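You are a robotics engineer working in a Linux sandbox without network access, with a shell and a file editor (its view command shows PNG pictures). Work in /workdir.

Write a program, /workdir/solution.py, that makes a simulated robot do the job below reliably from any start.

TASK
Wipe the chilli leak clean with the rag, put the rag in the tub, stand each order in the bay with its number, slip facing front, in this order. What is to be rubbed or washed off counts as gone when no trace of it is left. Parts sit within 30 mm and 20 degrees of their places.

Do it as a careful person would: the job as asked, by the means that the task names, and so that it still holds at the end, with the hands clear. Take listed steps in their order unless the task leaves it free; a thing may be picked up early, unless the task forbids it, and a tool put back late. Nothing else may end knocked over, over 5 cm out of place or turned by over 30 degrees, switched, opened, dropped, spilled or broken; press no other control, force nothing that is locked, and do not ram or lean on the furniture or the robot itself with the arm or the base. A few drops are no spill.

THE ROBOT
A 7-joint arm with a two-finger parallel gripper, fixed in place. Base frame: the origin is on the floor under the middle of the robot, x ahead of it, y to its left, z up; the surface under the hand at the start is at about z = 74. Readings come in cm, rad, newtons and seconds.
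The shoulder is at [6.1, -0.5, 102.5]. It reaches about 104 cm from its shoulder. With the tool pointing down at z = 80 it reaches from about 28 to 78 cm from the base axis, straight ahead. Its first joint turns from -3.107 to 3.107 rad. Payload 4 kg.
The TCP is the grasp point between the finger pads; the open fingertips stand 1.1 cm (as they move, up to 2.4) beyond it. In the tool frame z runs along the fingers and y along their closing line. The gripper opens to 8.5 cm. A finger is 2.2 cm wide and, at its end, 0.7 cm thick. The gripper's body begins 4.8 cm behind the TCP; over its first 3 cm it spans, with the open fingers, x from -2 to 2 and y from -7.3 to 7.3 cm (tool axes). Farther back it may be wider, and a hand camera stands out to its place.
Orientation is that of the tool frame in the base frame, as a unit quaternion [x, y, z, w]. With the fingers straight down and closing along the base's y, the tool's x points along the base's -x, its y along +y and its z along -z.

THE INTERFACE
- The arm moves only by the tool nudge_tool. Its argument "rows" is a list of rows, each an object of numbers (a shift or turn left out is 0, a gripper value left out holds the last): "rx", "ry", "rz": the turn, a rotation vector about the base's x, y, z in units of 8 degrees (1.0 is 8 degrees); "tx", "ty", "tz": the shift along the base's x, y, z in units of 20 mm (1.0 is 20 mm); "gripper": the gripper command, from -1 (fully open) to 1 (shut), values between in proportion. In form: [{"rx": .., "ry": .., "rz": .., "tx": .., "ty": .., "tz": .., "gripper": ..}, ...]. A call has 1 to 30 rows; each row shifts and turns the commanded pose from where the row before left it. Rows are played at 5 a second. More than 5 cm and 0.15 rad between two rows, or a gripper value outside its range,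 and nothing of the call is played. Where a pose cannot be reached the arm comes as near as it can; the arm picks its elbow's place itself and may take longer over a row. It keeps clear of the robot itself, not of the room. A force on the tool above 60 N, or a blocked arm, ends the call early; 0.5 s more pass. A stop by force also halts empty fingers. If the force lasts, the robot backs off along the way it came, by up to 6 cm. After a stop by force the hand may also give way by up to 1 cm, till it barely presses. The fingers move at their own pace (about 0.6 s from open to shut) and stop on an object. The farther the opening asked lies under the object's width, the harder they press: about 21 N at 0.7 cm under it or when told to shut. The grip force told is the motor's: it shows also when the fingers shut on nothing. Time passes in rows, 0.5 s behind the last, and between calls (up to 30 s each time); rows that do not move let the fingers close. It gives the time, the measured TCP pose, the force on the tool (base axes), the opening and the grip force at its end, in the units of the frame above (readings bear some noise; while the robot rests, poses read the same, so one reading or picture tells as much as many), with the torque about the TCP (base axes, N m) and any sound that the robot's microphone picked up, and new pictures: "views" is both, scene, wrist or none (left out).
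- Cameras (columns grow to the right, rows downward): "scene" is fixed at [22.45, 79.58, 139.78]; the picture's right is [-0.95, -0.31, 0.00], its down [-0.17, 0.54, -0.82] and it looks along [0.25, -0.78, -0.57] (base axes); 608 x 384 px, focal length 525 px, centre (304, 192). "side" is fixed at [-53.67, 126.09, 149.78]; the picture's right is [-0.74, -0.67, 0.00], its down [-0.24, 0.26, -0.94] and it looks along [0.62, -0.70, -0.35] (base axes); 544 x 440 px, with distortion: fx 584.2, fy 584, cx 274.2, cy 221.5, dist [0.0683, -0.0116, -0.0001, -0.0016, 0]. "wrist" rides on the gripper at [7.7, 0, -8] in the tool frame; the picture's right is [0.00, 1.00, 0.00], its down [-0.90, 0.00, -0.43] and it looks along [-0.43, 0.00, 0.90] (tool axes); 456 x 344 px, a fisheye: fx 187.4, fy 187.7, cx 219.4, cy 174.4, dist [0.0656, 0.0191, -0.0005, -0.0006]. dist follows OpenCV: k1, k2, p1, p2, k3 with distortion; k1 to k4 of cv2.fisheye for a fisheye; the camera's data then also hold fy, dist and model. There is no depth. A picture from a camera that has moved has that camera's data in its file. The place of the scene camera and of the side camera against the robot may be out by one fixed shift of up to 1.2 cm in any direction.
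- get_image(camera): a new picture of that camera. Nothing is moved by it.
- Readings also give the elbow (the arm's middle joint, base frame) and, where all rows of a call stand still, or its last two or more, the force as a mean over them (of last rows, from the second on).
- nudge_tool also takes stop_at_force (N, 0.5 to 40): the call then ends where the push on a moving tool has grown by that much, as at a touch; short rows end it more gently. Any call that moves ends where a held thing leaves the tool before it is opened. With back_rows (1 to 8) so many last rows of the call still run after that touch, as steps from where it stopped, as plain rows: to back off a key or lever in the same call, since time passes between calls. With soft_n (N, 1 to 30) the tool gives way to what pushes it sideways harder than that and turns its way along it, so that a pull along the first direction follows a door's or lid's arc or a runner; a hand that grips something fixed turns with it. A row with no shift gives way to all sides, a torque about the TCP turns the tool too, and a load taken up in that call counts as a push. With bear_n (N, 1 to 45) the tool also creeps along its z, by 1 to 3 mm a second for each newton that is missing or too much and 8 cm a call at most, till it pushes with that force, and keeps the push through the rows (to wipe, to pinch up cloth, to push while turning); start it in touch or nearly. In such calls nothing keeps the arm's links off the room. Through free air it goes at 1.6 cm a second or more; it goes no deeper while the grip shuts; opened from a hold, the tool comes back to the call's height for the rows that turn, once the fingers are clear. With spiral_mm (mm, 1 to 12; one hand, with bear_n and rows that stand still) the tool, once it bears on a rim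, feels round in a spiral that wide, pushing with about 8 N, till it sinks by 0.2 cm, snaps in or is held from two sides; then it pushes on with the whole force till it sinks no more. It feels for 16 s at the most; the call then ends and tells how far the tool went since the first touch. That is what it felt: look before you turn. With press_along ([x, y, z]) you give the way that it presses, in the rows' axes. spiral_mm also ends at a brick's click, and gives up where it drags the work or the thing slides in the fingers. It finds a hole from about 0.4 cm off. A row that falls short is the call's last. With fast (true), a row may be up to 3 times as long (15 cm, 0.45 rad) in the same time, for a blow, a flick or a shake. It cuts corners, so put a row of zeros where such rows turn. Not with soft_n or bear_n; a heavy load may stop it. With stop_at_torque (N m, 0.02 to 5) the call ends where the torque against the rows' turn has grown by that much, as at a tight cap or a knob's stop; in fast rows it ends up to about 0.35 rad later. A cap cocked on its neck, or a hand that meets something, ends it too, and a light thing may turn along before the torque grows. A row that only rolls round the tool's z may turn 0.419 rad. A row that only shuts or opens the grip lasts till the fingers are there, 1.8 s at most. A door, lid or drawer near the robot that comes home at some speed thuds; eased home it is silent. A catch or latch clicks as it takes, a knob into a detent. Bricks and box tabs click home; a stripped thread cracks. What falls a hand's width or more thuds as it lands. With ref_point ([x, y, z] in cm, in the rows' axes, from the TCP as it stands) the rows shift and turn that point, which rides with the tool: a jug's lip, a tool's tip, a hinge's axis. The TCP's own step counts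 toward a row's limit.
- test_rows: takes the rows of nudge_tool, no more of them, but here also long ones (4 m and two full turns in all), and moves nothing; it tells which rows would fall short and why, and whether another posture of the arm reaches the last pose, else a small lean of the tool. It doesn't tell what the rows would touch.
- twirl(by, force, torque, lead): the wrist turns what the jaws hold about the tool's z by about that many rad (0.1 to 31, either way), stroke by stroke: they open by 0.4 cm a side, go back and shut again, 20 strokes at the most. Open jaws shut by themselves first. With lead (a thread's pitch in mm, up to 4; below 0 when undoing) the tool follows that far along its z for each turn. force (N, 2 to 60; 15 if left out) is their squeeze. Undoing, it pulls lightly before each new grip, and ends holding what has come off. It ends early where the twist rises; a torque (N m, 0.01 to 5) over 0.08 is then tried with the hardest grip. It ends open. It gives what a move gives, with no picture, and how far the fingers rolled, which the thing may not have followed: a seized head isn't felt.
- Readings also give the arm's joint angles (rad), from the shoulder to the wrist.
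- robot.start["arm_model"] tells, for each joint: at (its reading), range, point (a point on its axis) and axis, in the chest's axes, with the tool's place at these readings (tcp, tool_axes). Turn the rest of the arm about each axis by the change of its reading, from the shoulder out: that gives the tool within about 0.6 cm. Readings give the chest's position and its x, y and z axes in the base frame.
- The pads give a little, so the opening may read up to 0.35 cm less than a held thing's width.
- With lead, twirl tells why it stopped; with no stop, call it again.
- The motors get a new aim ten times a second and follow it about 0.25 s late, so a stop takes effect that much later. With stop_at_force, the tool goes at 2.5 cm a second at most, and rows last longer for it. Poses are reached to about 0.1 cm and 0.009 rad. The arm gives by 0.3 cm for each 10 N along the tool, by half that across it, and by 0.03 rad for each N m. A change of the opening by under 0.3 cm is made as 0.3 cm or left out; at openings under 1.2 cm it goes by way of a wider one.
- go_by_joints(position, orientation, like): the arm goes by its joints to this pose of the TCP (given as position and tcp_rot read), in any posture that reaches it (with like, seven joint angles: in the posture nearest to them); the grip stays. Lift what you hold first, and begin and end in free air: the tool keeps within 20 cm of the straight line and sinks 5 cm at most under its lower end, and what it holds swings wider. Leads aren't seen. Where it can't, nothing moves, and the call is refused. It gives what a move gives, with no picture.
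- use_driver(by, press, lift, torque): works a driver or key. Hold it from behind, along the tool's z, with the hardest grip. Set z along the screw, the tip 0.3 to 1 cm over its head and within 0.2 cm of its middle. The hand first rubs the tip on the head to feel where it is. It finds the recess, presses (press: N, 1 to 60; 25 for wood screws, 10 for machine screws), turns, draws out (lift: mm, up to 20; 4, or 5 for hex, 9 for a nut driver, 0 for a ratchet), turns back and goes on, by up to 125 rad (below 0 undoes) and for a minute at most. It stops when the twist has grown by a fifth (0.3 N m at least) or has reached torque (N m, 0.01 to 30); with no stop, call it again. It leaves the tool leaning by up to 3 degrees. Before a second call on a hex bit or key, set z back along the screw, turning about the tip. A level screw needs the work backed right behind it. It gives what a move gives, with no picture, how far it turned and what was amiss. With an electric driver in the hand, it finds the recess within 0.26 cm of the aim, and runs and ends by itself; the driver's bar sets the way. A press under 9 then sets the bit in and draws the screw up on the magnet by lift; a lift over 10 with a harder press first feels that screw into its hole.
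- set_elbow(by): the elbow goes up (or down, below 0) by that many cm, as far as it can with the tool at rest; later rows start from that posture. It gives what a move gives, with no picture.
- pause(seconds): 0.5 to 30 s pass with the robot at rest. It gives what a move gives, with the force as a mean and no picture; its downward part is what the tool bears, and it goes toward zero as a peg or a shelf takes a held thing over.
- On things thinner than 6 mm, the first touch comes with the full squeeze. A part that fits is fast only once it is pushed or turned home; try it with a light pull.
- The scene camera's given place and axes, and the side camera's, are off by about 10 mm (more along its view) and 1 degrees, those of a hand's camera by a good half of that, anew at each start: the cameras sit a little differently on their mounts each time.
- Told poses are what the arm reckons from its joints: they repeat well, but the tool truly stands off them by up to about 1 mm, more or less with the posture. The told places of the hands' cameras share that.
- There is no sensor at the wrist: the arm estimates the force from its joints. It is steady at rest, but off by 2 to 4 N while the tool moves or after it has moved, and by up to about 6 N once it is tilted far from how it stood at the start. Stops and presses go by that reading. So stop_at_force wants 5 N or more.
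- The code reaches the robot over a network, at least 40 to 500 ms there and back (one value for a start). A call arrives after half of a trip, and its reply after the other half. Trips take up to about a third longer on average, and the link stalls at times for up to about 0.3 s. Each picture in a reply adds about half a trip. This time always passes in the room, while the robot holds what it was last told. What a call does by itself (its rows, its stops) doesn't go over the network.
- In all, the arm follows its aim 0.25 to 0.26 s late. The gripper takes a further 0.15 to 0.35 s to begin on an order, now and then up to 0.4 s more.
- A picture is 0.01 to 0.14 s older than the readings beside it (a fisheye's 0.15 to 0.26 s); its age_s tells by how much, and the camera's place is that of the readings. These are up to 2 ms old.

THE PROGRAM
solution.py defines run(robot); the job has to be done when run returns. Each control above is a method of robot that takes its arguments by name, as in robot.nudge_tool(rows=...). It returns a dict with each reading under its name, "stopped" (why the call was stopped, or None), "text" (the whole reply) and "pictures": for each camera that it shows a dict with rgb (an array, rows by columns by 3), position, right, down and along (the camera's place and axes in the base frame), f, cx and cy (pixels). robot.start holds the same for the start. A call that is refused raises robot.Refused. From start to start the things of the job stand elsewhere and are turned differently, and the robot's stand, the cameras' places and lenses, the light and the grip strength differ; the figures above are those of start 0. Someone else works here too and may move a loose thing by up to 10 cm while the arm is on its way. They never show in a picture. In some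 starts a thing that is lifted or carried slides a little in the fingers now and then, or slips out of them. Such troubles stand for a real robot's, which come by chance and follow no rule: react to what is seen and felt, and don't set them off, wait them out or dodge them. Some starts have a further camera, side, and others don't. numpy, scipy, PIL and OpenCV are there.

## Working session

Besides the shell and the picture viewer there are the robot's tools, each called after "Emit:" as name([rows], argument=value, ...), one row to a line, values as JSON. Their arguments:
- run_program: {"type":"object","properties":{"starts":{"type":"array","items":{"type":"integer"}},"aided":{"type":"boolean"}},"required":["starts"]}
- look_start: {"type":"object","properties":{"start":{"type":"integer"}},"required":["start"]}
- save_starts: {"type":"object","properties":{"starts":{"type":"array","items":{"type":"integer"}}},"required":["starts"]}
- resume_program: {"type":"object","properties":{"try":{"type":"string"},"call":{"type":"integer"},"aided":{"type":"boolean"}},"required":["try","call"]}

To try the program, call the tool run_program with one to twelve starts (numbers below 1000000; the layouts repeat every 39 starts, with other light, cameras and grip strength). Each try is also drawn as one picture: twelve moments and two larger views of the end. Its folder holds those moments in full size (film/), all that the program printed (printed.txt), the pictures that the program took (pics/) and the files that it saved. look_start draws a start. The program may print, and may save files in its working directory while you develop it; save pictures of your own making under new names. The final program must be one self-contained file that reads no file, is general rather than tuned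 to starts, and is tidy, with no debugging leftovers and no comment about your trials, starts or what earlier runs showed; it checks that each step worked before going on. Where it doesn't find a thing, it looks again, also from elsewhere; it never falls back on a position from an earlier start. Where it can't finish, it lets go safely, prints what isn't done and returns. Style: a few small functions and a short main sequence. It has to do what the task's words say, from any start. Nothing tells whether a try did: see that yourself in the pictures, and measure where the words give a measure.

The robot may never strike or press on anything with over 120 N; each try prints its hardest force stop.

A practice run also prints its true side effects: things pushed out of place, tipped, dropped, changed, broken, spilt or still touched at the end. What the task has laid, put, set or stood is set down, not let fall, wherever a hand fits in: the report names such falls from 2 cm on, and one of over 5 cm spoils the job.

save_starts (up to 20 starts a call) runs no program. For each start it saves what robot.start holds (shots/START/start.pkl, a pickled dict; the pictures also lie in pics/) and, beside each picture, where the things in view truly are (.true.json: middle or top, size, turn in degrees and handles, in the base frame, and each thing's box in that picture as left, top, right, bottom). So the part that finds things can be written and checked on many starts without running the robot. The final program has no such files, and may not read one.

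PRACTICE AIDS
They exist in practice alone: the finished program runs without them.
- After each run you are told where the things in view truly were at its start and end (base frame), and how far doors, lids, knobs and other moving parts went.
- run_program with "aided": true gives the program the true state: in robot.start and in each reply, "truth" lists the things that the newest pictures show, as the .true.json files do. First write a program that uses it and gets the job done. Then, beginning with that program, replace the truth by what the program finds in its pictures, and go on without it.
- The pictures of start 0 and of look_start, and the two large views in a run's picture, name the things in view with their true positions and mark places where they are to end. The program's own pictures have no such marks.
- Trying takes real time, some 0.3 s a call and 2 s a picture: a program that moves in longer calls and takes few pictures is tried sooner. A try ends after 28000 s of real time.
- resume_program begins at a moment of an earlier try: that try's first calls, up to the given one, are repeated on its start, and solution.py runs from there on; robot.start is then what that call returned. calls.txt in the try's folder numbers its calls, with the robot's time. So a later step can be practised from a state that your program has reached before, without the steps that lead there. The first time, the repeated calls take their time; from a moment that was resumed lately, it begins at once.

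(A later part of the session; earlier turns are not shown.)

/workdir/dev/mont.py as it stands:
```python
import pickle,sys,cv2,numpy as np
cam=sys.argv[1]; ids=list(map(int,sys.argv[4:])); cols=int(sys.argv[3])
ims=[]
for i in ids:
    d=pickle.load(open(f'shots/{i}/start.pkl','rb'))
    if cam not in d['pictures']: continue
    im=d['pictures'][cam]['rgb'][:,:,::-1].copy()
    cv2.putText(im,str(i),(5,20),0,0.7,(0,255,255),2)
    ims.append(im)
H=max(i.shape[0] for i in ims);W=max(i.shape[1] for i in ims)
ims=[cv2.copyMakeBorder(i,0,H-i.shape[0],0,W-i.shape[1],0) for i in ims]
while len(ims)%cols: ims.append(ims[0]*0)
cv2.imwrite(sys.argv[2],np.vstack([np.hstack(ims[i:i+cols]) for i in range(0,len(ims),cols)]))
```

View /workdir/dev/a.png

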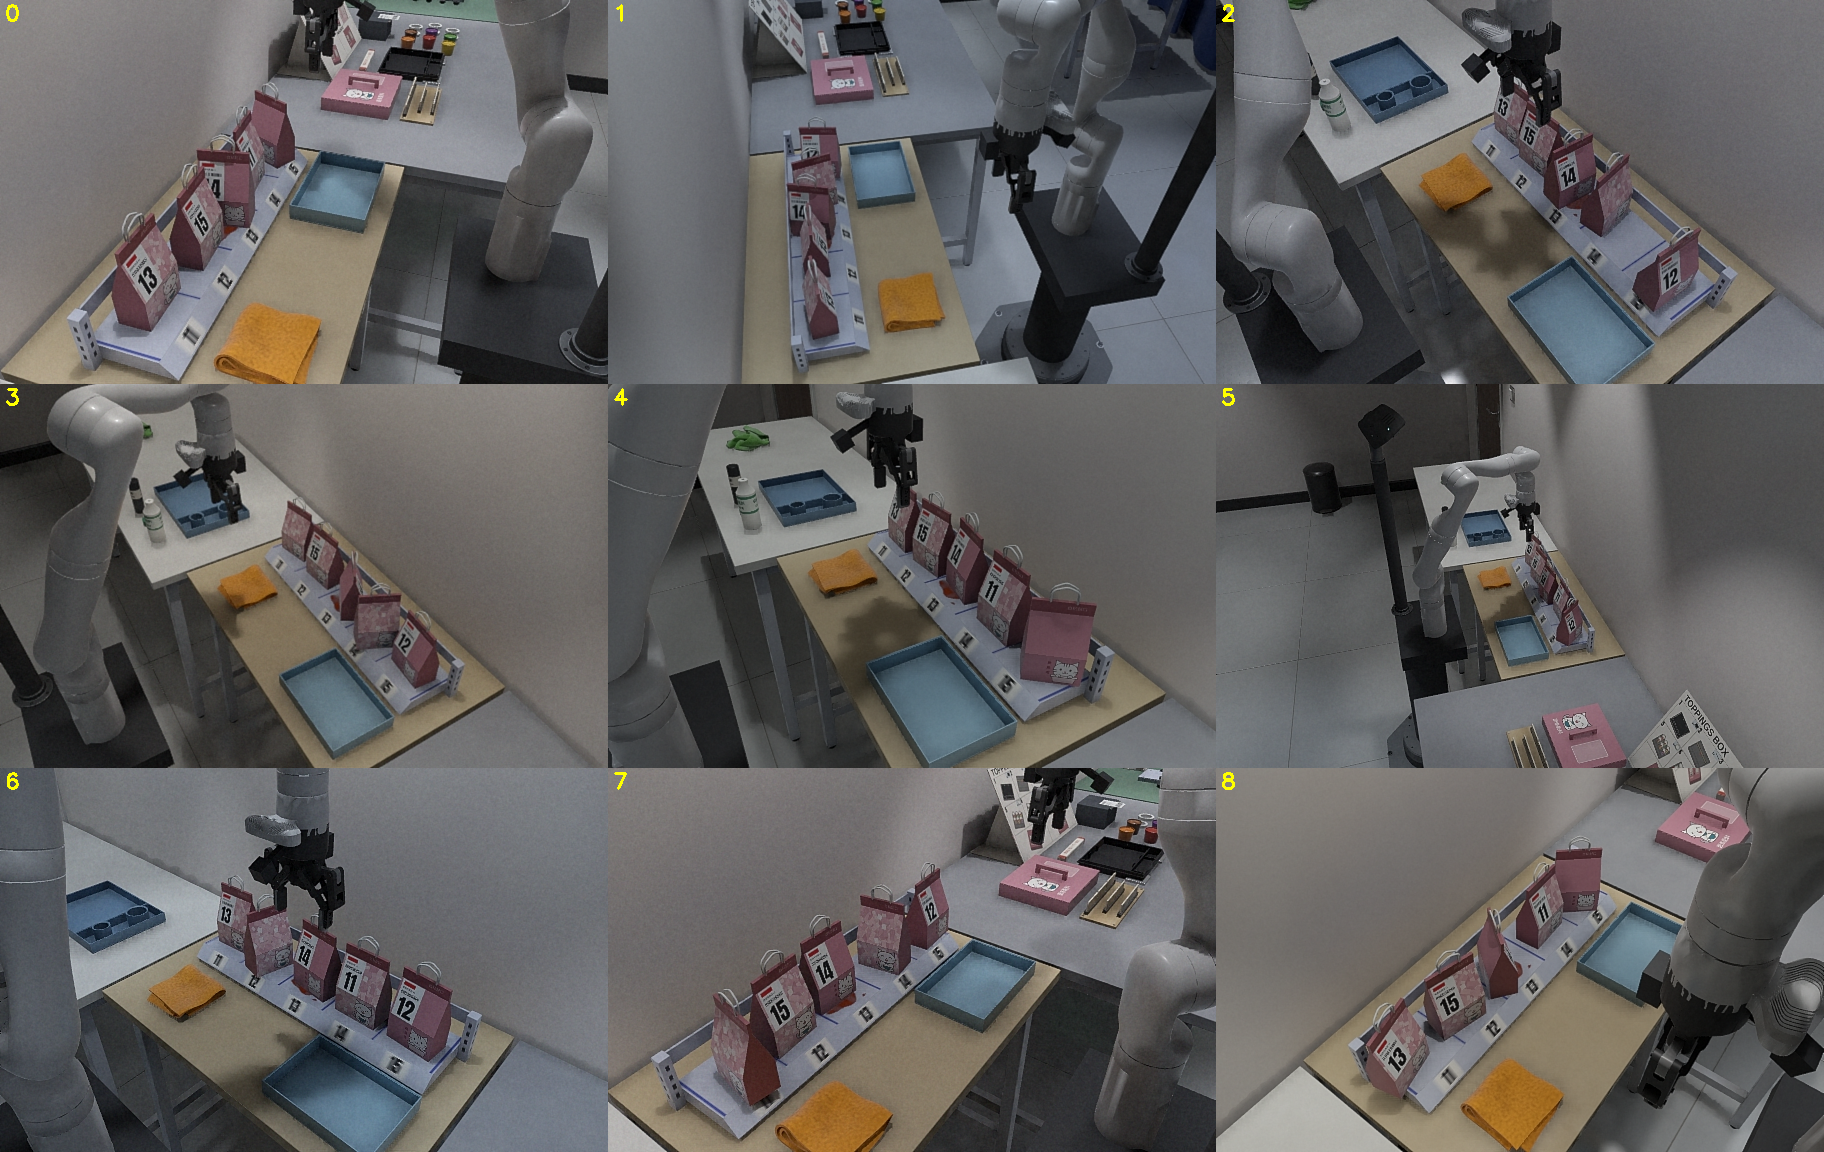

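View /workdir/dev/b.png

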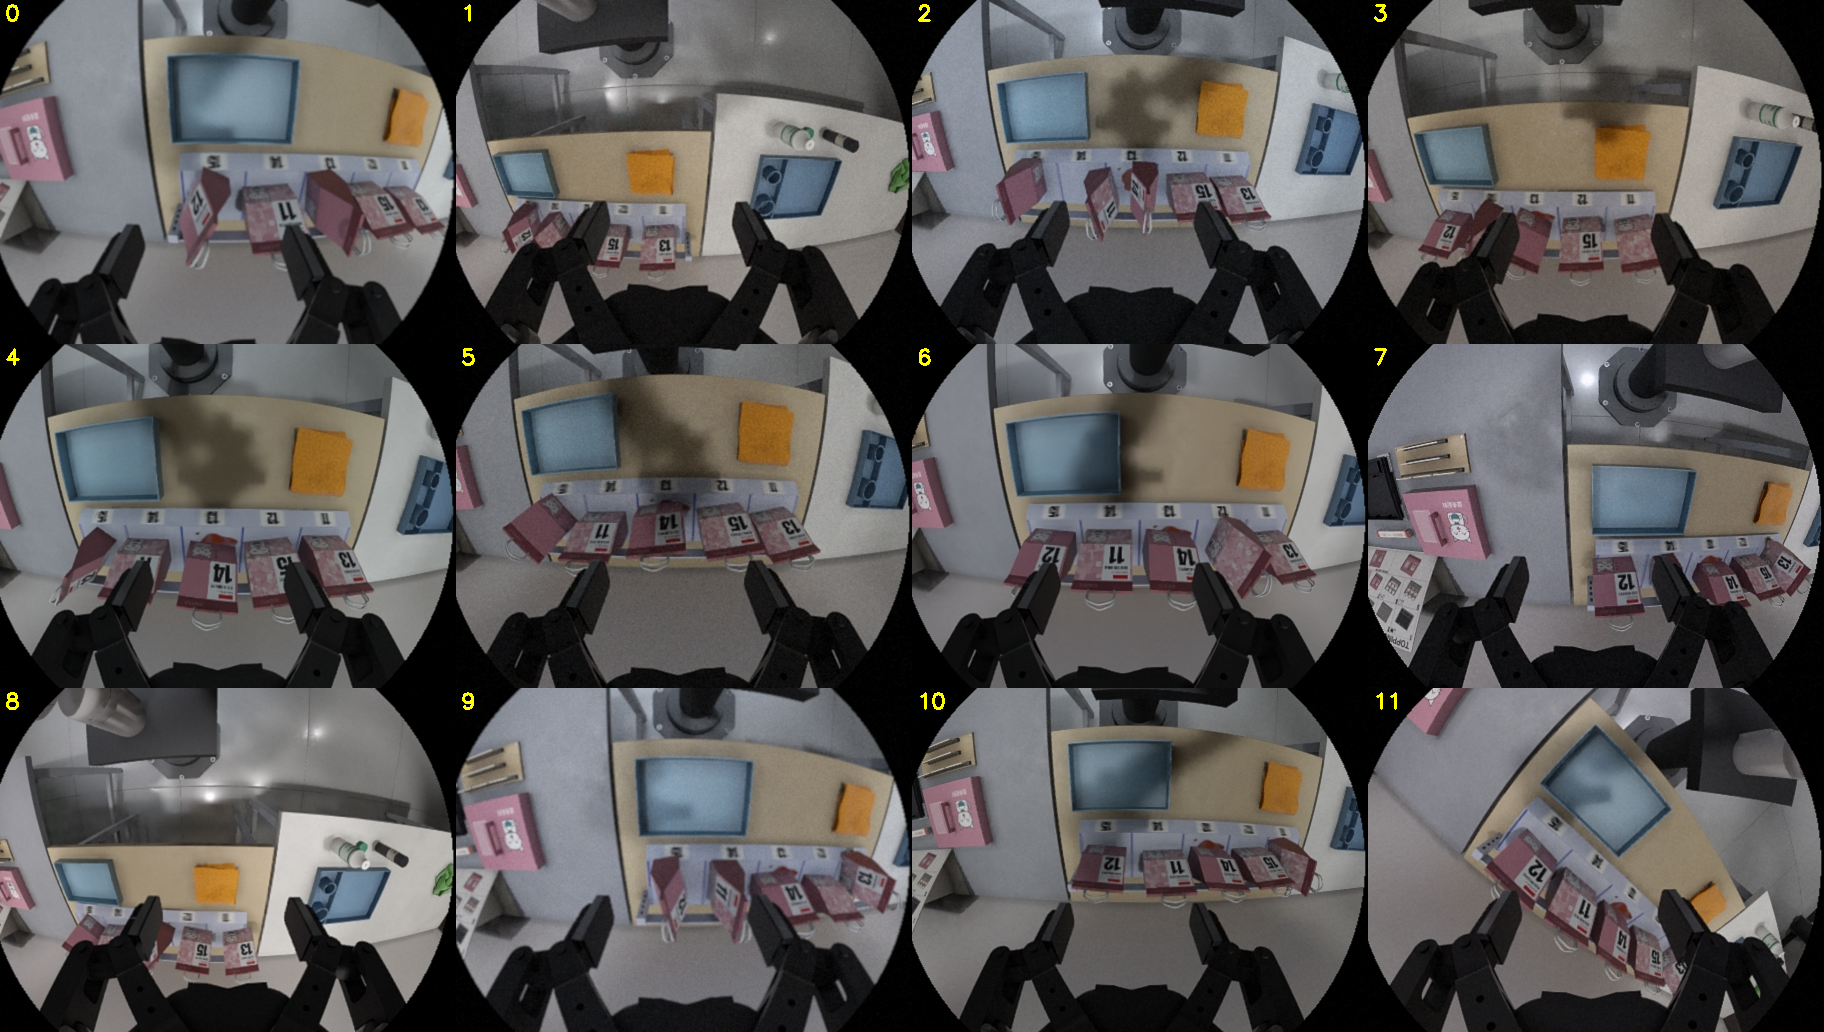

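```bash
cd /workdir; python3 - <<'E'
import json,pickle,numpy as np
for i in range(40):
    d=pickle.load(open(f'shots/{i}/start.pkl','rb'))
    T={}
    for c in d['pictures']:
        for t in json.load(open(f'shots/{i}/pics/000_{c}.true.json'))['things']:
            if 'centre' in t: T[t['name']]=t
    L=T['chilli leak']; a=np.radians(L['yaw']+90); R=np.array([[np.cos(a),-np.sin(a)],[np.sin(a),np.cos(a)]]); o=np.array(L['centre'][:2])
    s=f"{i:2d} tcp {d['position']} leak {L['centre']} {L['yaw']+90:.0f} {L['size']} cams {len(d['pictures'])}\n    "
    for n in ['rag','tub','order thirteen bag','order fifteen bag','order fourteen bag','order eleven bag','order twelve bag']:
        if n in T:
            p=R.T@(np.array(T[n]['centre'][:2])-o)
            y=T[n].get('yaw'); 
            s+=f"{n.replace('order ','')[:5]} {p[0]:.1f},{p[1]:.1f}"+(f",{(y-L['yaw']+180)%360-180:.0f}" if y is not None else '')+' | '
    print(s, [n for n in T if 'order' not in n and n not in('rag','tub','chilli leak')])
E
cat shots/0/pics/000_scene.true.json; echo; cat shots/0/pics/000_side.true.json; python3 dev/mont.py scene dev/a.png 3 11 15 20 21 22 23 24 25 26; python3 dev/mont.py wrist dev/b.png 4 15 20 21 22 23 24 25 26 27 28 29 30 31 32 33 34
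```

```text
 0 tcp [47.85, -14.51, 103.51] leak [59.4, 11.2, 77.8] 0 [11.5, 8.5, 0.1] cams 3
    rag -17.4,20.9 | tub -17.6,-22.7,0 | thirt 2.4,21.3,1 | fifte 1.0,6.9,3 | fourt 0.1,-3.6,-79 | eleve 1.5,-15.6,4 | twelv 0.1,-27.8,63 |  []
 1 tcp [36.56, 23.21, 113.52] leak [69.4, -3.8, 77.8] 0 [11.5, 8.5, 0.1] cams 3
    rag -17.4,20.9 | thirt 1.8,22.7,6 | fifte 1.9,7.6,1 | fourt 1.7,-2.9,-108 | eleve 0.4,-12.4,104 | twelv -2.0,-24.3,-100 |  ['cleaner bottle']
 2 tcp [45.77, -4.77, 110.67] leak [59.4, -3.8, 77.8] 0 [11.5, 8.5, 0.1] cams 3
    rag -17.4,20.9 | tub -17.6,-22.7,0 | thirt 1.6,23.8,3 | fifte 0.8,12.4,4 | fourt 0.0,1.6,88 | eleve 1.8,-8.0,-79 | twelv -1.0,-26.9,89 |  []
 3 tcp [44.91, 13.66, 108.83] leak [69.4, 1.2, 77.8] 0 [11.5, 8.5, 0.1] cams 3
    rag -17.4,20.9 | thirt 1.6,24.7,-169 | fifte 1.6,11.3,5 | fourt 0.8,-2.3,148 | eleve -0.5,-14.4,-116 | twelv 1.6,-26.2,-5 |  []
 4 tcp [50.34, 16.45, 103.26] leak [64.4, 16.2, 77.8] 0 [11.5, 8.5, 0.1] cams 3
    rag -17.4,20.9 | tub -17.6,-22.7,0 | thirt 0.4,22.8,-1 | fifte 1.2,10.4,7 | fourt 2.3,-1.4,-9 | eleve 1.5,-15.2,0 | twelv 1.5,-28.1,-128 |  []
 5 tcp [45.38, 7.22, 108.63] leak [54.4, 6.2, 77.8] 0 [11.5, 8.5, 0.1] cams 3
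    rag -17.4,20.9 | tub -17.6,-22.7,0 | thirt 2.1,22.6,12 | fifte 1.0,10.6,9 | fourt 0.7,-2.2,7 | eleve 2.5,-15.1,1 | twelv 0.2,-28.0,128 |  []
 6 tcp [46.13, -8.55, 105.16] leak [59.4, 1.2, 77.8] 0 [11.5, 8.5, 0.1] cams 3
    rag -17.4,20.9 | tub -17.6,-22.7,0 | thirt 1.6,23.8,3 | fifte -0.3,11.9,-104 | fourt 1.0,-1.7,-8 | eleve 0.6,-13.9,0 | twelv 0.8,-26.3,-5 |  []
 7 tcp [35.96, -28.59, 105.92] leak [59.4, 6.2, 77.8] 0 [11.5, 8.5, 0.1] cams 3
    rag -17.4,20.9 | tub -17.6,-22.7,0 | thirt -1.7,23.2,81 | fifte 0.8,12.7,4 | fourt 2.2,0.2,-1 | eleve 0.6,-15.2,99 | twelv -1.0,-28.8,4 |  []
 8 tcp [29.93, 22.83, 113.43] leak [69.4, 1.2, 77.8] 0 [11.5, 8.5, 0.1] cams 3
    rag -17.4,20.9 | thirt 1.0,28.2,13 | fifte 0.6,14.1,-13 | fourt 0.4,2.0,54 | eleve 1.4,-13.6,3 | twelv 0.2,-25.4,132 |  []
 9 tcp [44.93, -9.78, 106.53] leak [59.4, 16.2, 77.8] 0 [11.5, 8.5, 0.1] cams 3
    rag -17.4,20.9 | tub -17.6,-22.7,0 | thirt -2.1,21.8,105 | fifte 2.5,10.7,177 | fourt 1.4,-3.9,5 | eleve 0.1,-15.8,90 | twelv -0.6,-27.6,-79 |  []
10 tcp [45.86, -3.63, 111.46] leak [54.4, 16.2, 77.8] 0 [11.5, 8.5, 0.1] cams 3
    rag -17.4,20.9 | tub -17.6,-22.7,0 | thirt 0.5,21.4,-78 | fifte 1.6,11.3,5 | fourt 2.0,-0.8,-6 | eleve 2.7,-12.4,2 | twelv 1.6,-26.2,-5 |  []
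11 tcp [21.66, -38.16, 106.92] leak [46.4, -30.5, 77.8] -45 [11.5, 8.5, 0.1] cams 3
    rag -17.4,20.8 | tub -17.5,-22.8,0 | thirt -0.8,26.4,101 | fifte 2.1,11.2,10 | fourt 2.8,-1.4,-4 | eleve 2.3,-13.6,-1 | twelv 1.9,-25.7,-7 |  []
12 tcp [42.04, -18.03, 106.96] leak [59.4, -3.8, 77.8] 0 [11.5, 8.5, 0.1] cams 3
    rag -17.4,20.9 | tub -17.6,-22.7,0 | thirt -0.9,25.3,-141 | fifte 2.4,12.7,1 | fourt -0.3,0.4,109 | eleve -0.7,-11.8,-104 | twelv 0.5,-26.7,-10 |  []
13 tcp [43.03, 16.28, 103.08] leak [69.4, 1.2, 77.8] 0 [11.5, 8.5, 0.1] cams 3
    rag -17.4,20.9 | thirt 2.5,24.4,2 | fifte 1.1,12.0,2 | fourt 1.6,-1.8,-3 | eleve 1.6,-13.7,4 | twelv 1.1,-25.3,-3 |  []
14 tcp [47.26, -26.76, 106.48] leak [64.4, 11.2, 77.8] 0 [11.5, 8.5, 0.1] cams 3
    rag -17.4,20.9 | tub -17.6,-22.7,0 | thirt 2.3,23.1,0 | fifte 0.8,11.3,2 | fourt 2.1,-2.2,-4 | eleve 1.2,-17.8,6 | twelv 2.1,-30.3,8 |  []
15 tcp [45.92, -2.2, 103.33] leak [46.4, -37.6, 77.8] -45 [11.5, 8.5, 0.1] cams 3
    rag -17.4,20.8 | thirt 1.6,23.8,3 | fifte 1.8,12.2,7 | fourt 2.1,-0.0,-8 | eleve 1.0,-11.9,-1 | twelv 2.3,-22.9,-90 |  ['cleaner bottle']
16 tcp [45.83, 3.88, 105.01] leak [59.4, 1.2, 77.8] 0 [11.5, 8.5, 0.1] cams 3
    rag -17.4,20.9 | tub -17.6,-22.7,0 | thirt 0.2,23.9,4 | fifte 1.6,11.3,5 | fourt -0.1,0.5,-105 | eleve 2.2,-12.8,-178 | twelv -1.1,-23.4,-89 |  []
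17 tcp [30.4, -29.74, 104.69] leak [59.4, 1.2, 77.8] 0 [11.5, 8.5, 0.1] cams 3
    rag -17.4,20.9 | tub -17.6,-22.7,0 | thirt 2.4,23.8,1 | fifte 1.7,10.7,5 | fourt -1.1,-1.3,58 | eleve 1.7,-14.3,-5 | twelv 0.0,-25.3,96 |  []
18 tcp [46.69, 4.0, 109.61] leak [59.4, 11.2, 77.8] 0 [11.5, 8.5, 0.1] cams 3
    rag -17.4,20.9 | tub -17.6,-22.7,0 | thirt -0.4,25.7,-2 | fifte 1.6,14.0,80 | fourt 0.9,-4.7,-10 | eleve 0.2,-16.0,-103 | twelv -0.1,-26.1,-83 |  []
19 tcp [45.96, 1.76, 103.5] leak [59.4, 1.2, 77.8] 0 [11.5, 8.5, 0.1] cams 3
    rag -17.4,20.9 | tub -17.6,-22.7,0 | thirt -0.6,24.2,-44 | fifte 1.6,11.3,5 | fourt 1.6,-1.9,2 | eleve 2.0,-14.0,1 | twelv 2.3,-25.9,-169 |  []
20 tcp [46.4, -7.49, 106.02] leak [59.4, 11.2, 77.8] 0 [11.5, 8.5, 0.1] cams 3
    rag -17.4,20.9 | tub -17.6,-22.7,0 | thirt 2.2,23.1,7 | fifte 0.8,10.9,2 | fourt 1.6,-1.2,-3 | eleve -1.0,-12.7,-75 | twelv 2.6,-28.2,-159 |  []
21 tcp [44.96, -9.59, 111.62] leak [64.4, 11.2, 77.8] 0 [11.5, 8.5, 0.1] cams 3
    rag -17.4,20.9 | tub -17.6,-22.7,0 | thirt -2.2,23.6,-14 | fifte 1.6,11.3,5 | fourt 2.3,-0.5,-4 | eleve 1.9,-13.2,4 | twelv 1.6,-26.2,-5 |  []
22 tcp [45.98, -0.32, 106.06] leak [59.4, 6.2, 77.8] 0 [11.5, 8.5, 0.1] cams 3
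    rag -17.4,20.9 | tub -17.6,-22.7,0 | thirt -0.7,22.4,114 | fifte 0.0,10.0,114 | fourt 1.6,-1.2,-3 | eleve 1.4,-12.8,9 | twelv 1.6,-27.8,172 |  []
23 tcp [28.92, 35.77, 107.99] leak [64.4, 16.2, 77.8] 0 [11.5, 8.5, 0.1] cams 3
    rag -17.4,20.9 | thirt 1.5,21.4,-86 | fifte 0.9,11.5,4 | fourt 1.7,-0.6,4 | eleve 1.6,-17.3,-100 | twelv -0.9,-27.7,-77 |  []
24 tcp [45.59, -5.36, 112.9] leak [69.4, -3.8, 77.8] 0 [11.5, 8.5, 0.1] cams 3
    rag -17.4,20.9 | tub -17.6,-22.7,0 | thirt -1.0,23.3,-95 | fifte -1.1,13.9,-83 | fourt 1.9,2.8,1 | eleve 0.6,-16.3,6 | twelv -1.1,-28.2,-8 |  []
25 tcp [31.4, 30.05, 108.99] leak [64.4, 1.2, 77.8] 0 [11.5, 8.5, 0.1] cams 3
    rag -17.4,20.9 | thirt 0.4,25.5,147 | fifte 0.9,13.1,8 | fourt 0.7,0.8,1 | eleve 0.4,-15.9,5 | twelv 2.8,-27.9,162 |  ['cleaner bottle']
26 tcp [42.41, -17.25, 107.01] leak [42.8, -34.1, 77.8] -45 [11.5, 8.5, 0.1] cams 3
    rag -17.3,20.9 | thirt 3.0,22.9,2 | fifte 1.6,11.4,5 | fourt 1.9,-1.8,-5 | eleve 3.8,-13.6,-175 | twelv 1.5,-26.2,-7 |  []
27 tcp [42.9, -16.19, 110.2] leak [54.4, -3.8, 77.8] 0 [11.5, 8.5, 0.1] cams 3
    rag -17.4,20.9 | tub -17.6,-22.7,0 | thirt 0.0,23.4,-28 | fifte 1.6,10.9,-1 | fourt 1.1,-1.5,-2 | eleve 1.8,-14.5,-6 | twelv -2.3,-28.5,-5 |  []
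28 tcp [45.93, -2.94, 111.38] leak [59.4, 16.2, 77.8] 0 [11.5, 8.5, 0.1] cams 3
    rag -17.4,20.9 | tub -17.6,-22.7,0 | thirt 3.8,24.7,0 | fifte 0.4,10.3,4 | fourt 1.6,-1.2,-3 | eleve 2.2,-14.6,-1 | twelv -0.2,-27.0,-99 |  []
29 tcp [48.45, -4.78, 108.89] leak [59.4, 1.2, 77.8] 0 [11.5, 8.5, 0.1] cams 3
    rag -17.4,20.9 | tub -17.6,-22.7,0 | thirt 0.2,21.9,4 | fifte 0.8,10.3,-1 | fourt 1.6,-1.2,-3 | eleve 2.5,-18.0,7 | twelv -0.8,-29.8,85 |  []
30 tcp [28.48, 36.07, 105.69] leak [54.4, 6.2, 77.8] 0 [11.5, 8.5, 0.1] cams 3
    rag -17.4,20.9 | thirt 0.8,25.4,-133 | fifte 1.2,12.8,7 | fourt 1.3,-0.2,-69 | eleve 1.1,-12.2,105 | twelv 1.3,-23.6,81 |  ['cleaner bottle']
31 tcp [42.54, 17.44, 112.34] leak [64.4, 11.2, 77.8] 0 [11.5, 8.5, 0.1] cams 3
    rag -17.4,20.9 | thirt 0.8,23.0,1 | fifte 1.7,10.5,12 | fourt 2.4,-1.6,-7 | eleve 0.9,-14.1,0 | twelv 0.7,-25.5,-174 |  []
32 tcp [48.04, 25.44, 103.86] leak [54.4, 1.2, 77.8] 0 [11.5, 8.5, 0.1] cams 3
    rag -17.4,20.9 | thirt 1.9,22.9,1 | fifte 1.6,11.3,5 | fourt 1.8,-1.8,-5 | eleve 1.6,-13.7,4 | twelv 1.6,-26.2,-5 |  []
33 tcp [36.7, 27.71, 102.72] leak [64.4, 11.2, 77.8] 0 [11.5, 8.5, 0.1] cams 3
    rag -17.4,20.9 | thirt -1.8,21.8,32 | fifte 1.6,8.1,11 | fourt 1.2,-3.4,63 | eleve 0.3,-16.4,-44 | twelv 0.7,-28.4,-105 |  []
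34 tcp [18.01, -42.34, 105.48] leak [42.9, -34.1, 77.8] -45 [11.5, 8.5, 0.1] cams 3
    rag -17.4,20.8 | tub -17.6,-22.7,0 | thirt 0.4,24.4,67 | fifte 1.5,14.8,101 | fourt -1.8,1.6,17 | eleve 0.4,-13.2,7 | twelv 0.4,-27.5,-139 |  []
35 tcp [45.57, -6.16, 105.99] leak [54.4, 6.2, 77.8] 0 [11.5, 8.5, 0.1] cams 3
    rag -17.4,20.9 | tub -17.6,-22.7,0 | thirt 0.3,24.3,-87 | fifte -0.9,10.2,-97 | fourt 1.9,0.0,3 | eleve 0.5,-13.7,5 | twelv 1.6,-26.2,-5 |  []
36 tcp [45.29, -18.88, 105.77] leak [59.4, 11.2, 77.8] 0 [11.5, 8.5, 0.1] cams 3
    rag -17.4,20.9 | tub -17.6,-22.7,0 | thirt -2.4,24.5,-178 | fifte 2.6,11.9,6 | fourt 2.2,-1.2,0 | eleve 1.9,-13.9,0 | twelv 1.6,-26.2,-5 |  []
37 tcp [10.76, -36.06, 109.13] leak [39.3, -37.6, 77.8] -45 [11.5, 8.5, 0.1] cams 3
    rag -17.3,20.9 | tub -17.6,-22.7,0 | thirt 1.6,23.8,3 | fifte -1.6,12.4,-171 | fourt 0.6,0.0,-25 | eleve 0.8,-13.9,5 | twelv 1.6,-26.2,-5 |  []
38 tcp [38.57, 27.14, 109.77] leak [69.4, 11.2, 77.8] 0 [11.5, 8.5, 0.1] cams 3
    rag -17.4,20.9 | thirt 1.3,22.1,-4 | fifte 0.7,10.6,5 | fourt 1.6,-1.2,-3 | eleve 2.2,-13.2,-3 | twelv 2.2,-27.2,11 |  []
39 tcp [52.28, 9.21, 103.75] leak [59.4, 11.2, 77.8] 0 [11.5, 8.5, 0.1] cams 3
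    rag -17.4,20.9 | tub -17.6,-22.7,0 | thirt 2.4,21.3,1 | fifte 1.0,6.9,3 | fourt 0.1,-3.6,-79 | eleve 1.5,-15.6,4 | twelv 0.1,-27.8,63 |  []
{"time_s": 0.0, "things": [{"name": "rag", "centre": [42.0, 32.1, 75.2], "corners": [[34.8, 37.0, 74.3], [35.4, 25.8, 76.2], [47.8, 25.8, 74.3], [47.9, 38.0, 74.3]], "top_z": 77.4, "own_corners": [[37.5, 38.6, 74.3], [37.0, 37.5, 74.9], [34.8, 37.0, 74.3], [36.2, 38.1, 75.8]], "lies_open": 0.31, "box": [213, 302, 322, 384]}, {"name": "chilli leak", "centre": [59.4, 11.2, 77.8], "size": [11.5, 8.5, 0.1], "yaw": -90.0, "tilt": 0, "foot_top_z": [77.7, 77.8], "box": [222, 226, 238, 241]}, {"name": "tub", "top": [41.8, -11.5, 74.4], "size": [22.0, 15.0], "yaw": -90.0}, {"name": "order eleven bag", "centre": [60.9, -4.4, 86.8], "size": [9.6, 5.6, 18.1], "yaw": -86.0, "tilt": 0, "foot_top_z": [77.7, 95.8], "box": [230, 106, 265, 191]}, {"name": "order twelve bag", "centre": [59.5, -16.6, 86.8], "size": [9.6, 5.6, 18.1], "yaw": -27.0, "tilt": 0, "foot_top_z": [77.7, 95.8], "box": [251, 83, 295, 169]}, {"name": "order thirteen bag", "centre": [61.8, 32.5, 86.8], "size": [9.6, 5.6, 18.1], "yaw": -89.0, "tilt": 0, "foot_top_z": [77.7, 95.8], "box": [111, 212, 181, 332]}, {"name": "order fourteen bag", "centre": [59.5, 7.6, 86.8], "size": [9.6, 5.6, 18.1], "yaw": -169.0, "tilt": 0, "foot_top_z": [77.7, 95.8], "box": [196, 135, 256, 228]}, {"name": "order fifteen bag", "centre": [60.4, 18.1, 86.8], "size": [9.6, 5.6, 18.1], "yaw": -87.0, "tilt": 0, "foot_top_z": [77.7, 95.8], "box": [169, 164, 224, 271]}, {"name": "tub", "centre": [41.8, -11.5, 75.8], "size": [22.6, 15.6, 3.6], "yaw": -90.0, "tilt": 0, "foot_top_z": [74.0, 77.6], "box": [289, 151, 386, 234]}]}
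{"time_s": 0.0, "things": [{"name": "rag", "centre": [42.0, 32.1, 75.2], "corners": [[34.8, 37.0, 74.3], [35.4, 25.8, 76.2], [47.8, 25.8, 74.3], [47.9, 38.0, 74.3]], "top_z": 77.4, "own_corners": [[37.5, 38.6, 74.3], [37.0, 37.5, 74.9], [34.8, 37.0, 74.3], [36.2, 38.1, 75.8]], "lies_open": 0.31, "box": [209, 289, 278, 328]}, {"name": "chilli leak", "centre": [59.4, 11.2, 77.8], "size": [11.5, 8.5, 0.1], "yaw": -90.0, "tilt": 0, "foot_top_z": [77.7, 77.8], "box": [246, 255, 260, 262]}, {"name": "tub", "top": [41.8, -11.5, 74.4], "size": [22.0, 15.0], "yaw": -90.0}, {"name": "order eleven bag", "centre": [60.9, -4.4, 86.8], "size": [9.6, 5.6, 18.1], "yaw": -86.0, "tilt": 0, "foot_top_z": [77.7, 95.8], "box": [270, 187, 297, 247]}, {"name": "order twelve bag", "centre": [59.5, -16.6, 86.8], "size": [9.6, 5.6, 18.1], "yaw": -27.0, "tilt": 0, "foot_top_z": [77.7, 95.8], "box": [294, 180, 321, 238]}, {"name": "order thirteen bag", "centre": [61.8, 32.5, 86.8], "size": [9.6, 5.6, 18.1], "yaw": -89.0, "tilt": 0, "foot_top_z": [77.7, 95.8], "box": [170, 216, 211, 287]}, {"name": "order fourteen bag", "centre": [59.5, 7.6, 86.8], "size": [9.6, 5.6, 18.1], "yaw": -169.0, "tilt": 0, "foot_top_z": [77.7, 95.8], "box": [242, 197, 276, 259]}, {"name": "order fifteen bag", "centre": [60.4, 18.1, 86.8], "size": [9.6, 5.6, 18.1], "yaw": -87.0, "tilt": 0, "foot_top_z": [77.7, 95.8], "box": [212, 205, 249, 270]}, {"name": "tub", "centre": [41.8, -11.5, 75.8], "size": [22.6, 15.6, 3.6], "yaw": -90.0, "tilt": 0, "foot_top_z": [74.0, 77.6], "box": [299, 234, 383, 280]}]}
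```

View /workdir/dev/a.png

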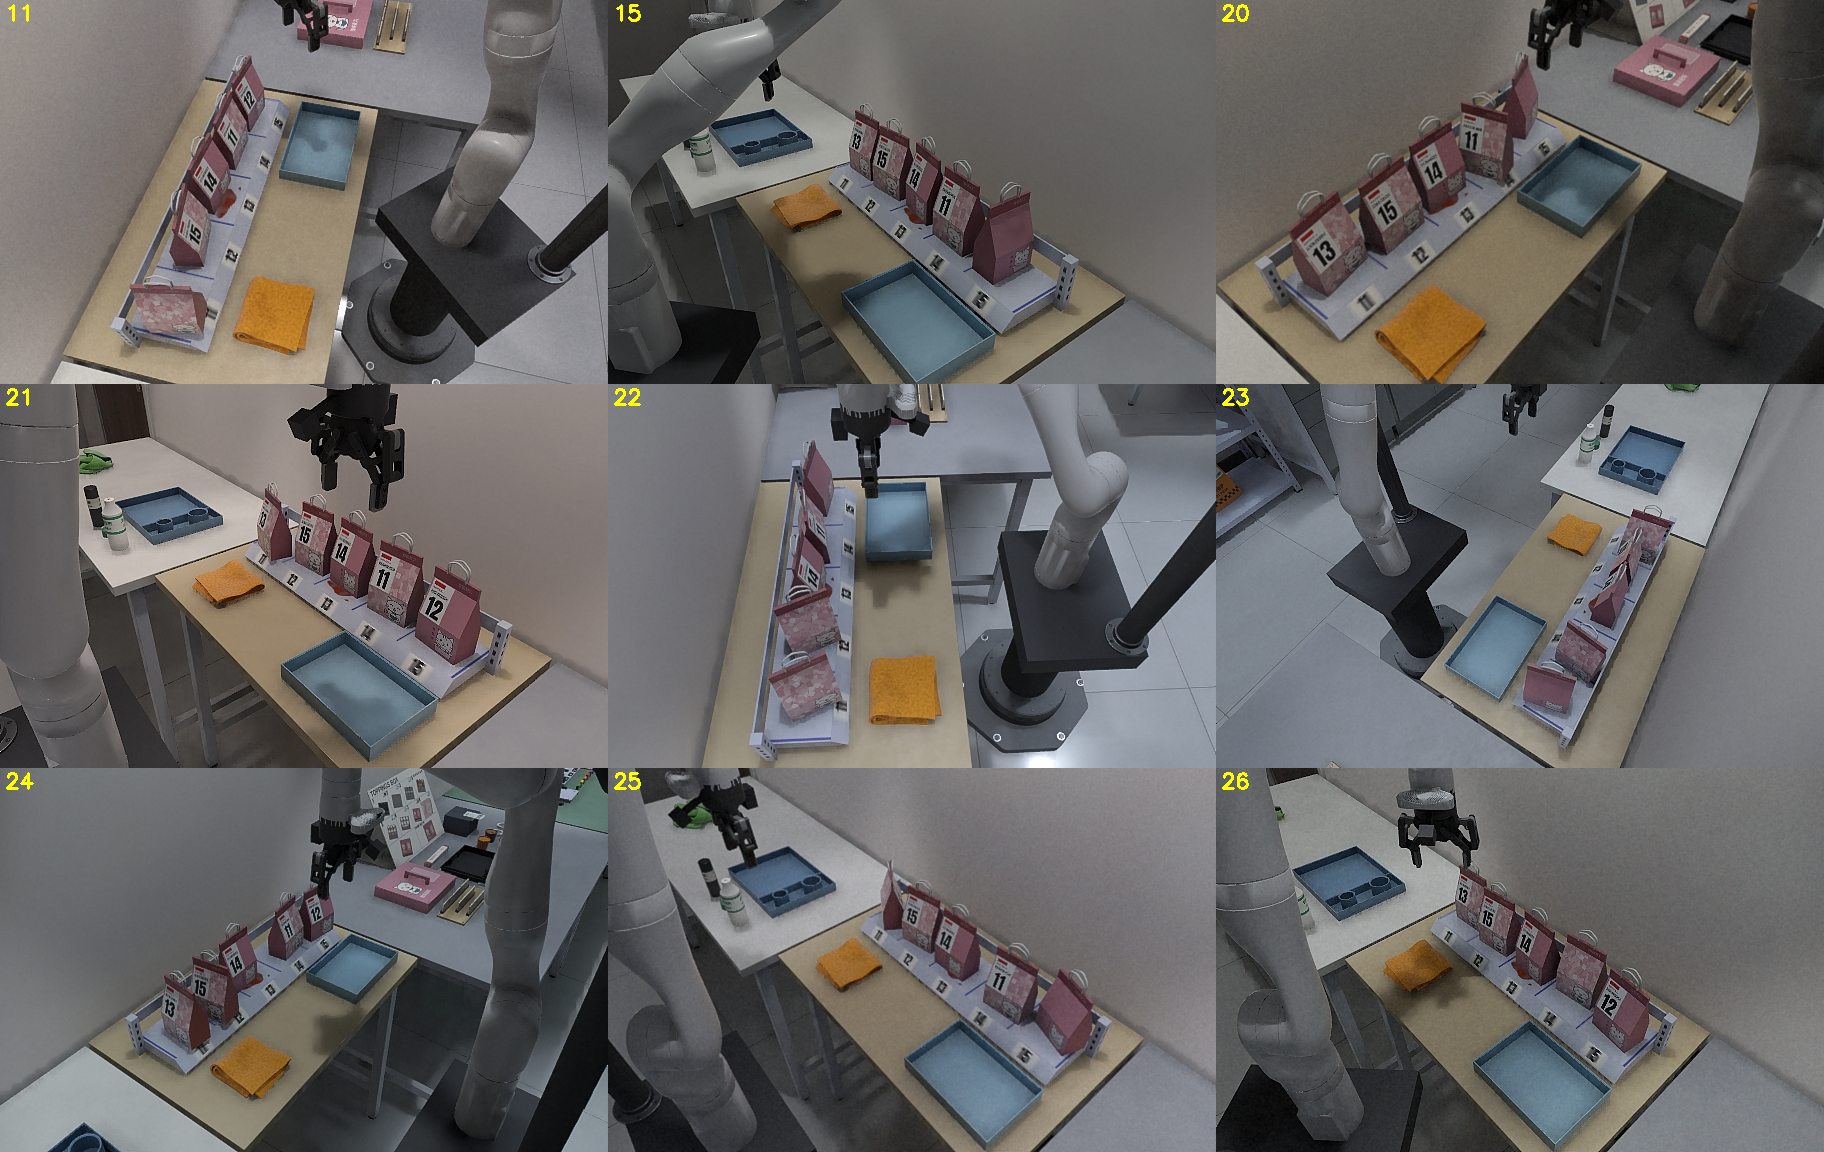

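View /workdir/dev/b.png

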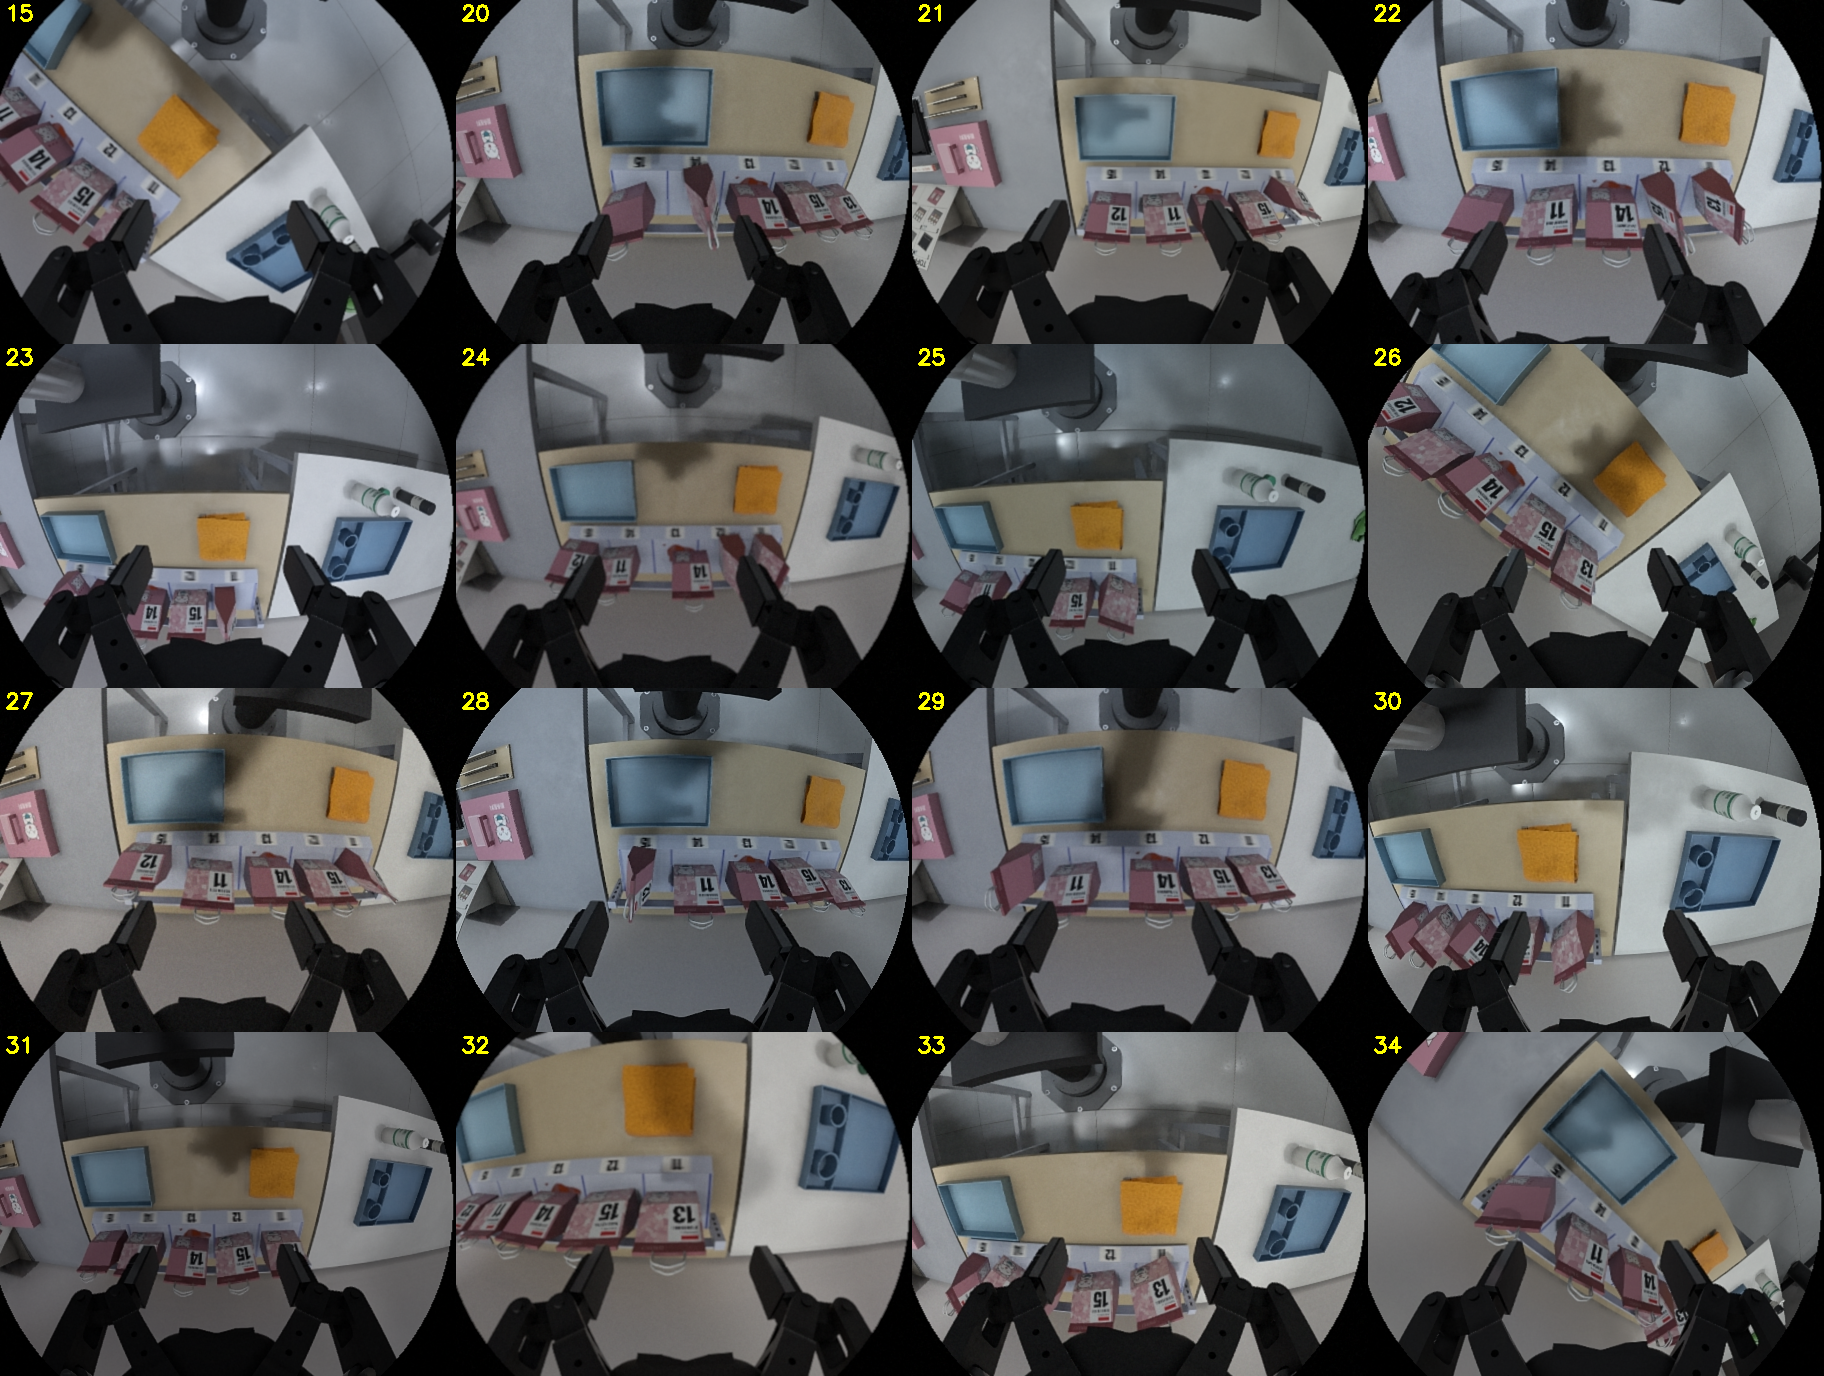

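```bash
cd /workdir; cat > dev/lib0.py <<'E'
import numpy as np, pickle, json
from scipy.spatial.transform import Rotation as Rot

DOWN = np.array([[-1.,0,0],[0,1,0],[0,0,-1]])
def rz(a): return Rot.from_euler('z',a,degrees=True).as_matrix()
def ry(a): return Rot.from_euler('y',a,degrees=True).as_matrix()
def rx(a): return Rot.from_euler('x',a,degrees=True).as_matrix()
class Arm:
    def __init__(s, robot):
        s.r=robot; s.take(robot.start); s.n=0; s.log=[]
    def take(s,o):
        s.o=o; s.p=np.array(o['position'],float); s.R=Rot.from_quat(o['tcp_rot']).as_matrix(); return o
    def rows(s,p,R,step=4.0,turn=0.13,p0=None,R0=None):
        p0=s.p if p0 is None else p0; R0=s.R if R0 is None else R0
        d=np.array(p)-p0; w=Rot.from_matrix(R@R0.T).as_rotvec()
        n=int(max(1,np.ceil(np.linalg.norm(d)/step),np.ceil(np.linalg.norm(w)/turn)))
        d=d/n/2; w=np.degrees(w)/n/8
        return [dict(tx=d[0],ty=d[1],tz=d[2],rx=w[0],ry=w[1],rz=w[2]) for _ in range(n)]
    def go(s,p,R=None,g=None,step=4.0,**k):
        rows=s.rows(p,s.R if R is None else R,step)
        if g is not None: rows[0]['gripper']=g
        for i in range(0,len(rows),30):
            o=s.take(s.r.nudge_tool(rows=[{a:float(b) for a,b in r.items()} for r in rows[i:i+30]],**k))
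            if o['stopped']: break
        print('go',np.round(p,1),'->',s.p,o['stopped'],o['contact_force'],o['grip_width'],o['finger_force'])
        return o
    def grip(s,g,n=1):
        o=s.take(s.r.nudge_tool(rows=[dict(gripper=float(g))]*n)); print('grip',g,o['grip_width'],o['finger_force'],o['contact_force'],o['stopped']); return o
    def pic(s,cam='wrist'):
        o=s.r.get_image(camera=cam); P=o['pictures'][cam]
        s.log.append(dict(P,cam=cam,truth=o.get('truth'),p=s.p,R=s.R))
        pickle.dump(s.log,open('log.pkl','wb'))
        return P
def things(o):
    t=o['truth']
    if isinstance(t,dict): t=t.get('things',t)
    return {x['name']:x for x in t if 'centre' in x}
E
cat dev/lib0.py > solution.py; cat >> solution.py <<'E'
def run(robot):
    A=Arm(robot); print(robot.start['truth'])
    T=things(robot.start); o=np.array(T['chilli leak']['centre'])+[1.6,-1.2,0]; o[2]=0
    A.go(o+[-15,0,108],DOWN); print(A.o['text']); A.pic()
    for y in (25,0,-25):
        A.go(o+[-13,y,102],ry(-20)@DOWN); A.pic()
        A.go(o+[0,y,103],DOWN); A.pic()
    A.go(o+[-15,0,103],ry(-30)@DOWN); 
    A.go(o+[-14,0,88],ry(-30)@DOWN); A.pic()
    A.go(o+[-14,0,103],DOWN); 
    A.go(o+[-14,22,103],DOWN); 
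    A.go(o+[-16,22,88],DOWN); A.pic(); A.pic('scene')
    A.go(o+[-16,22,103],DOWN); 
    print(robot.test_rows(rows=[dict(tx=20.)])['text'])
E
```

```text
(no output)
```

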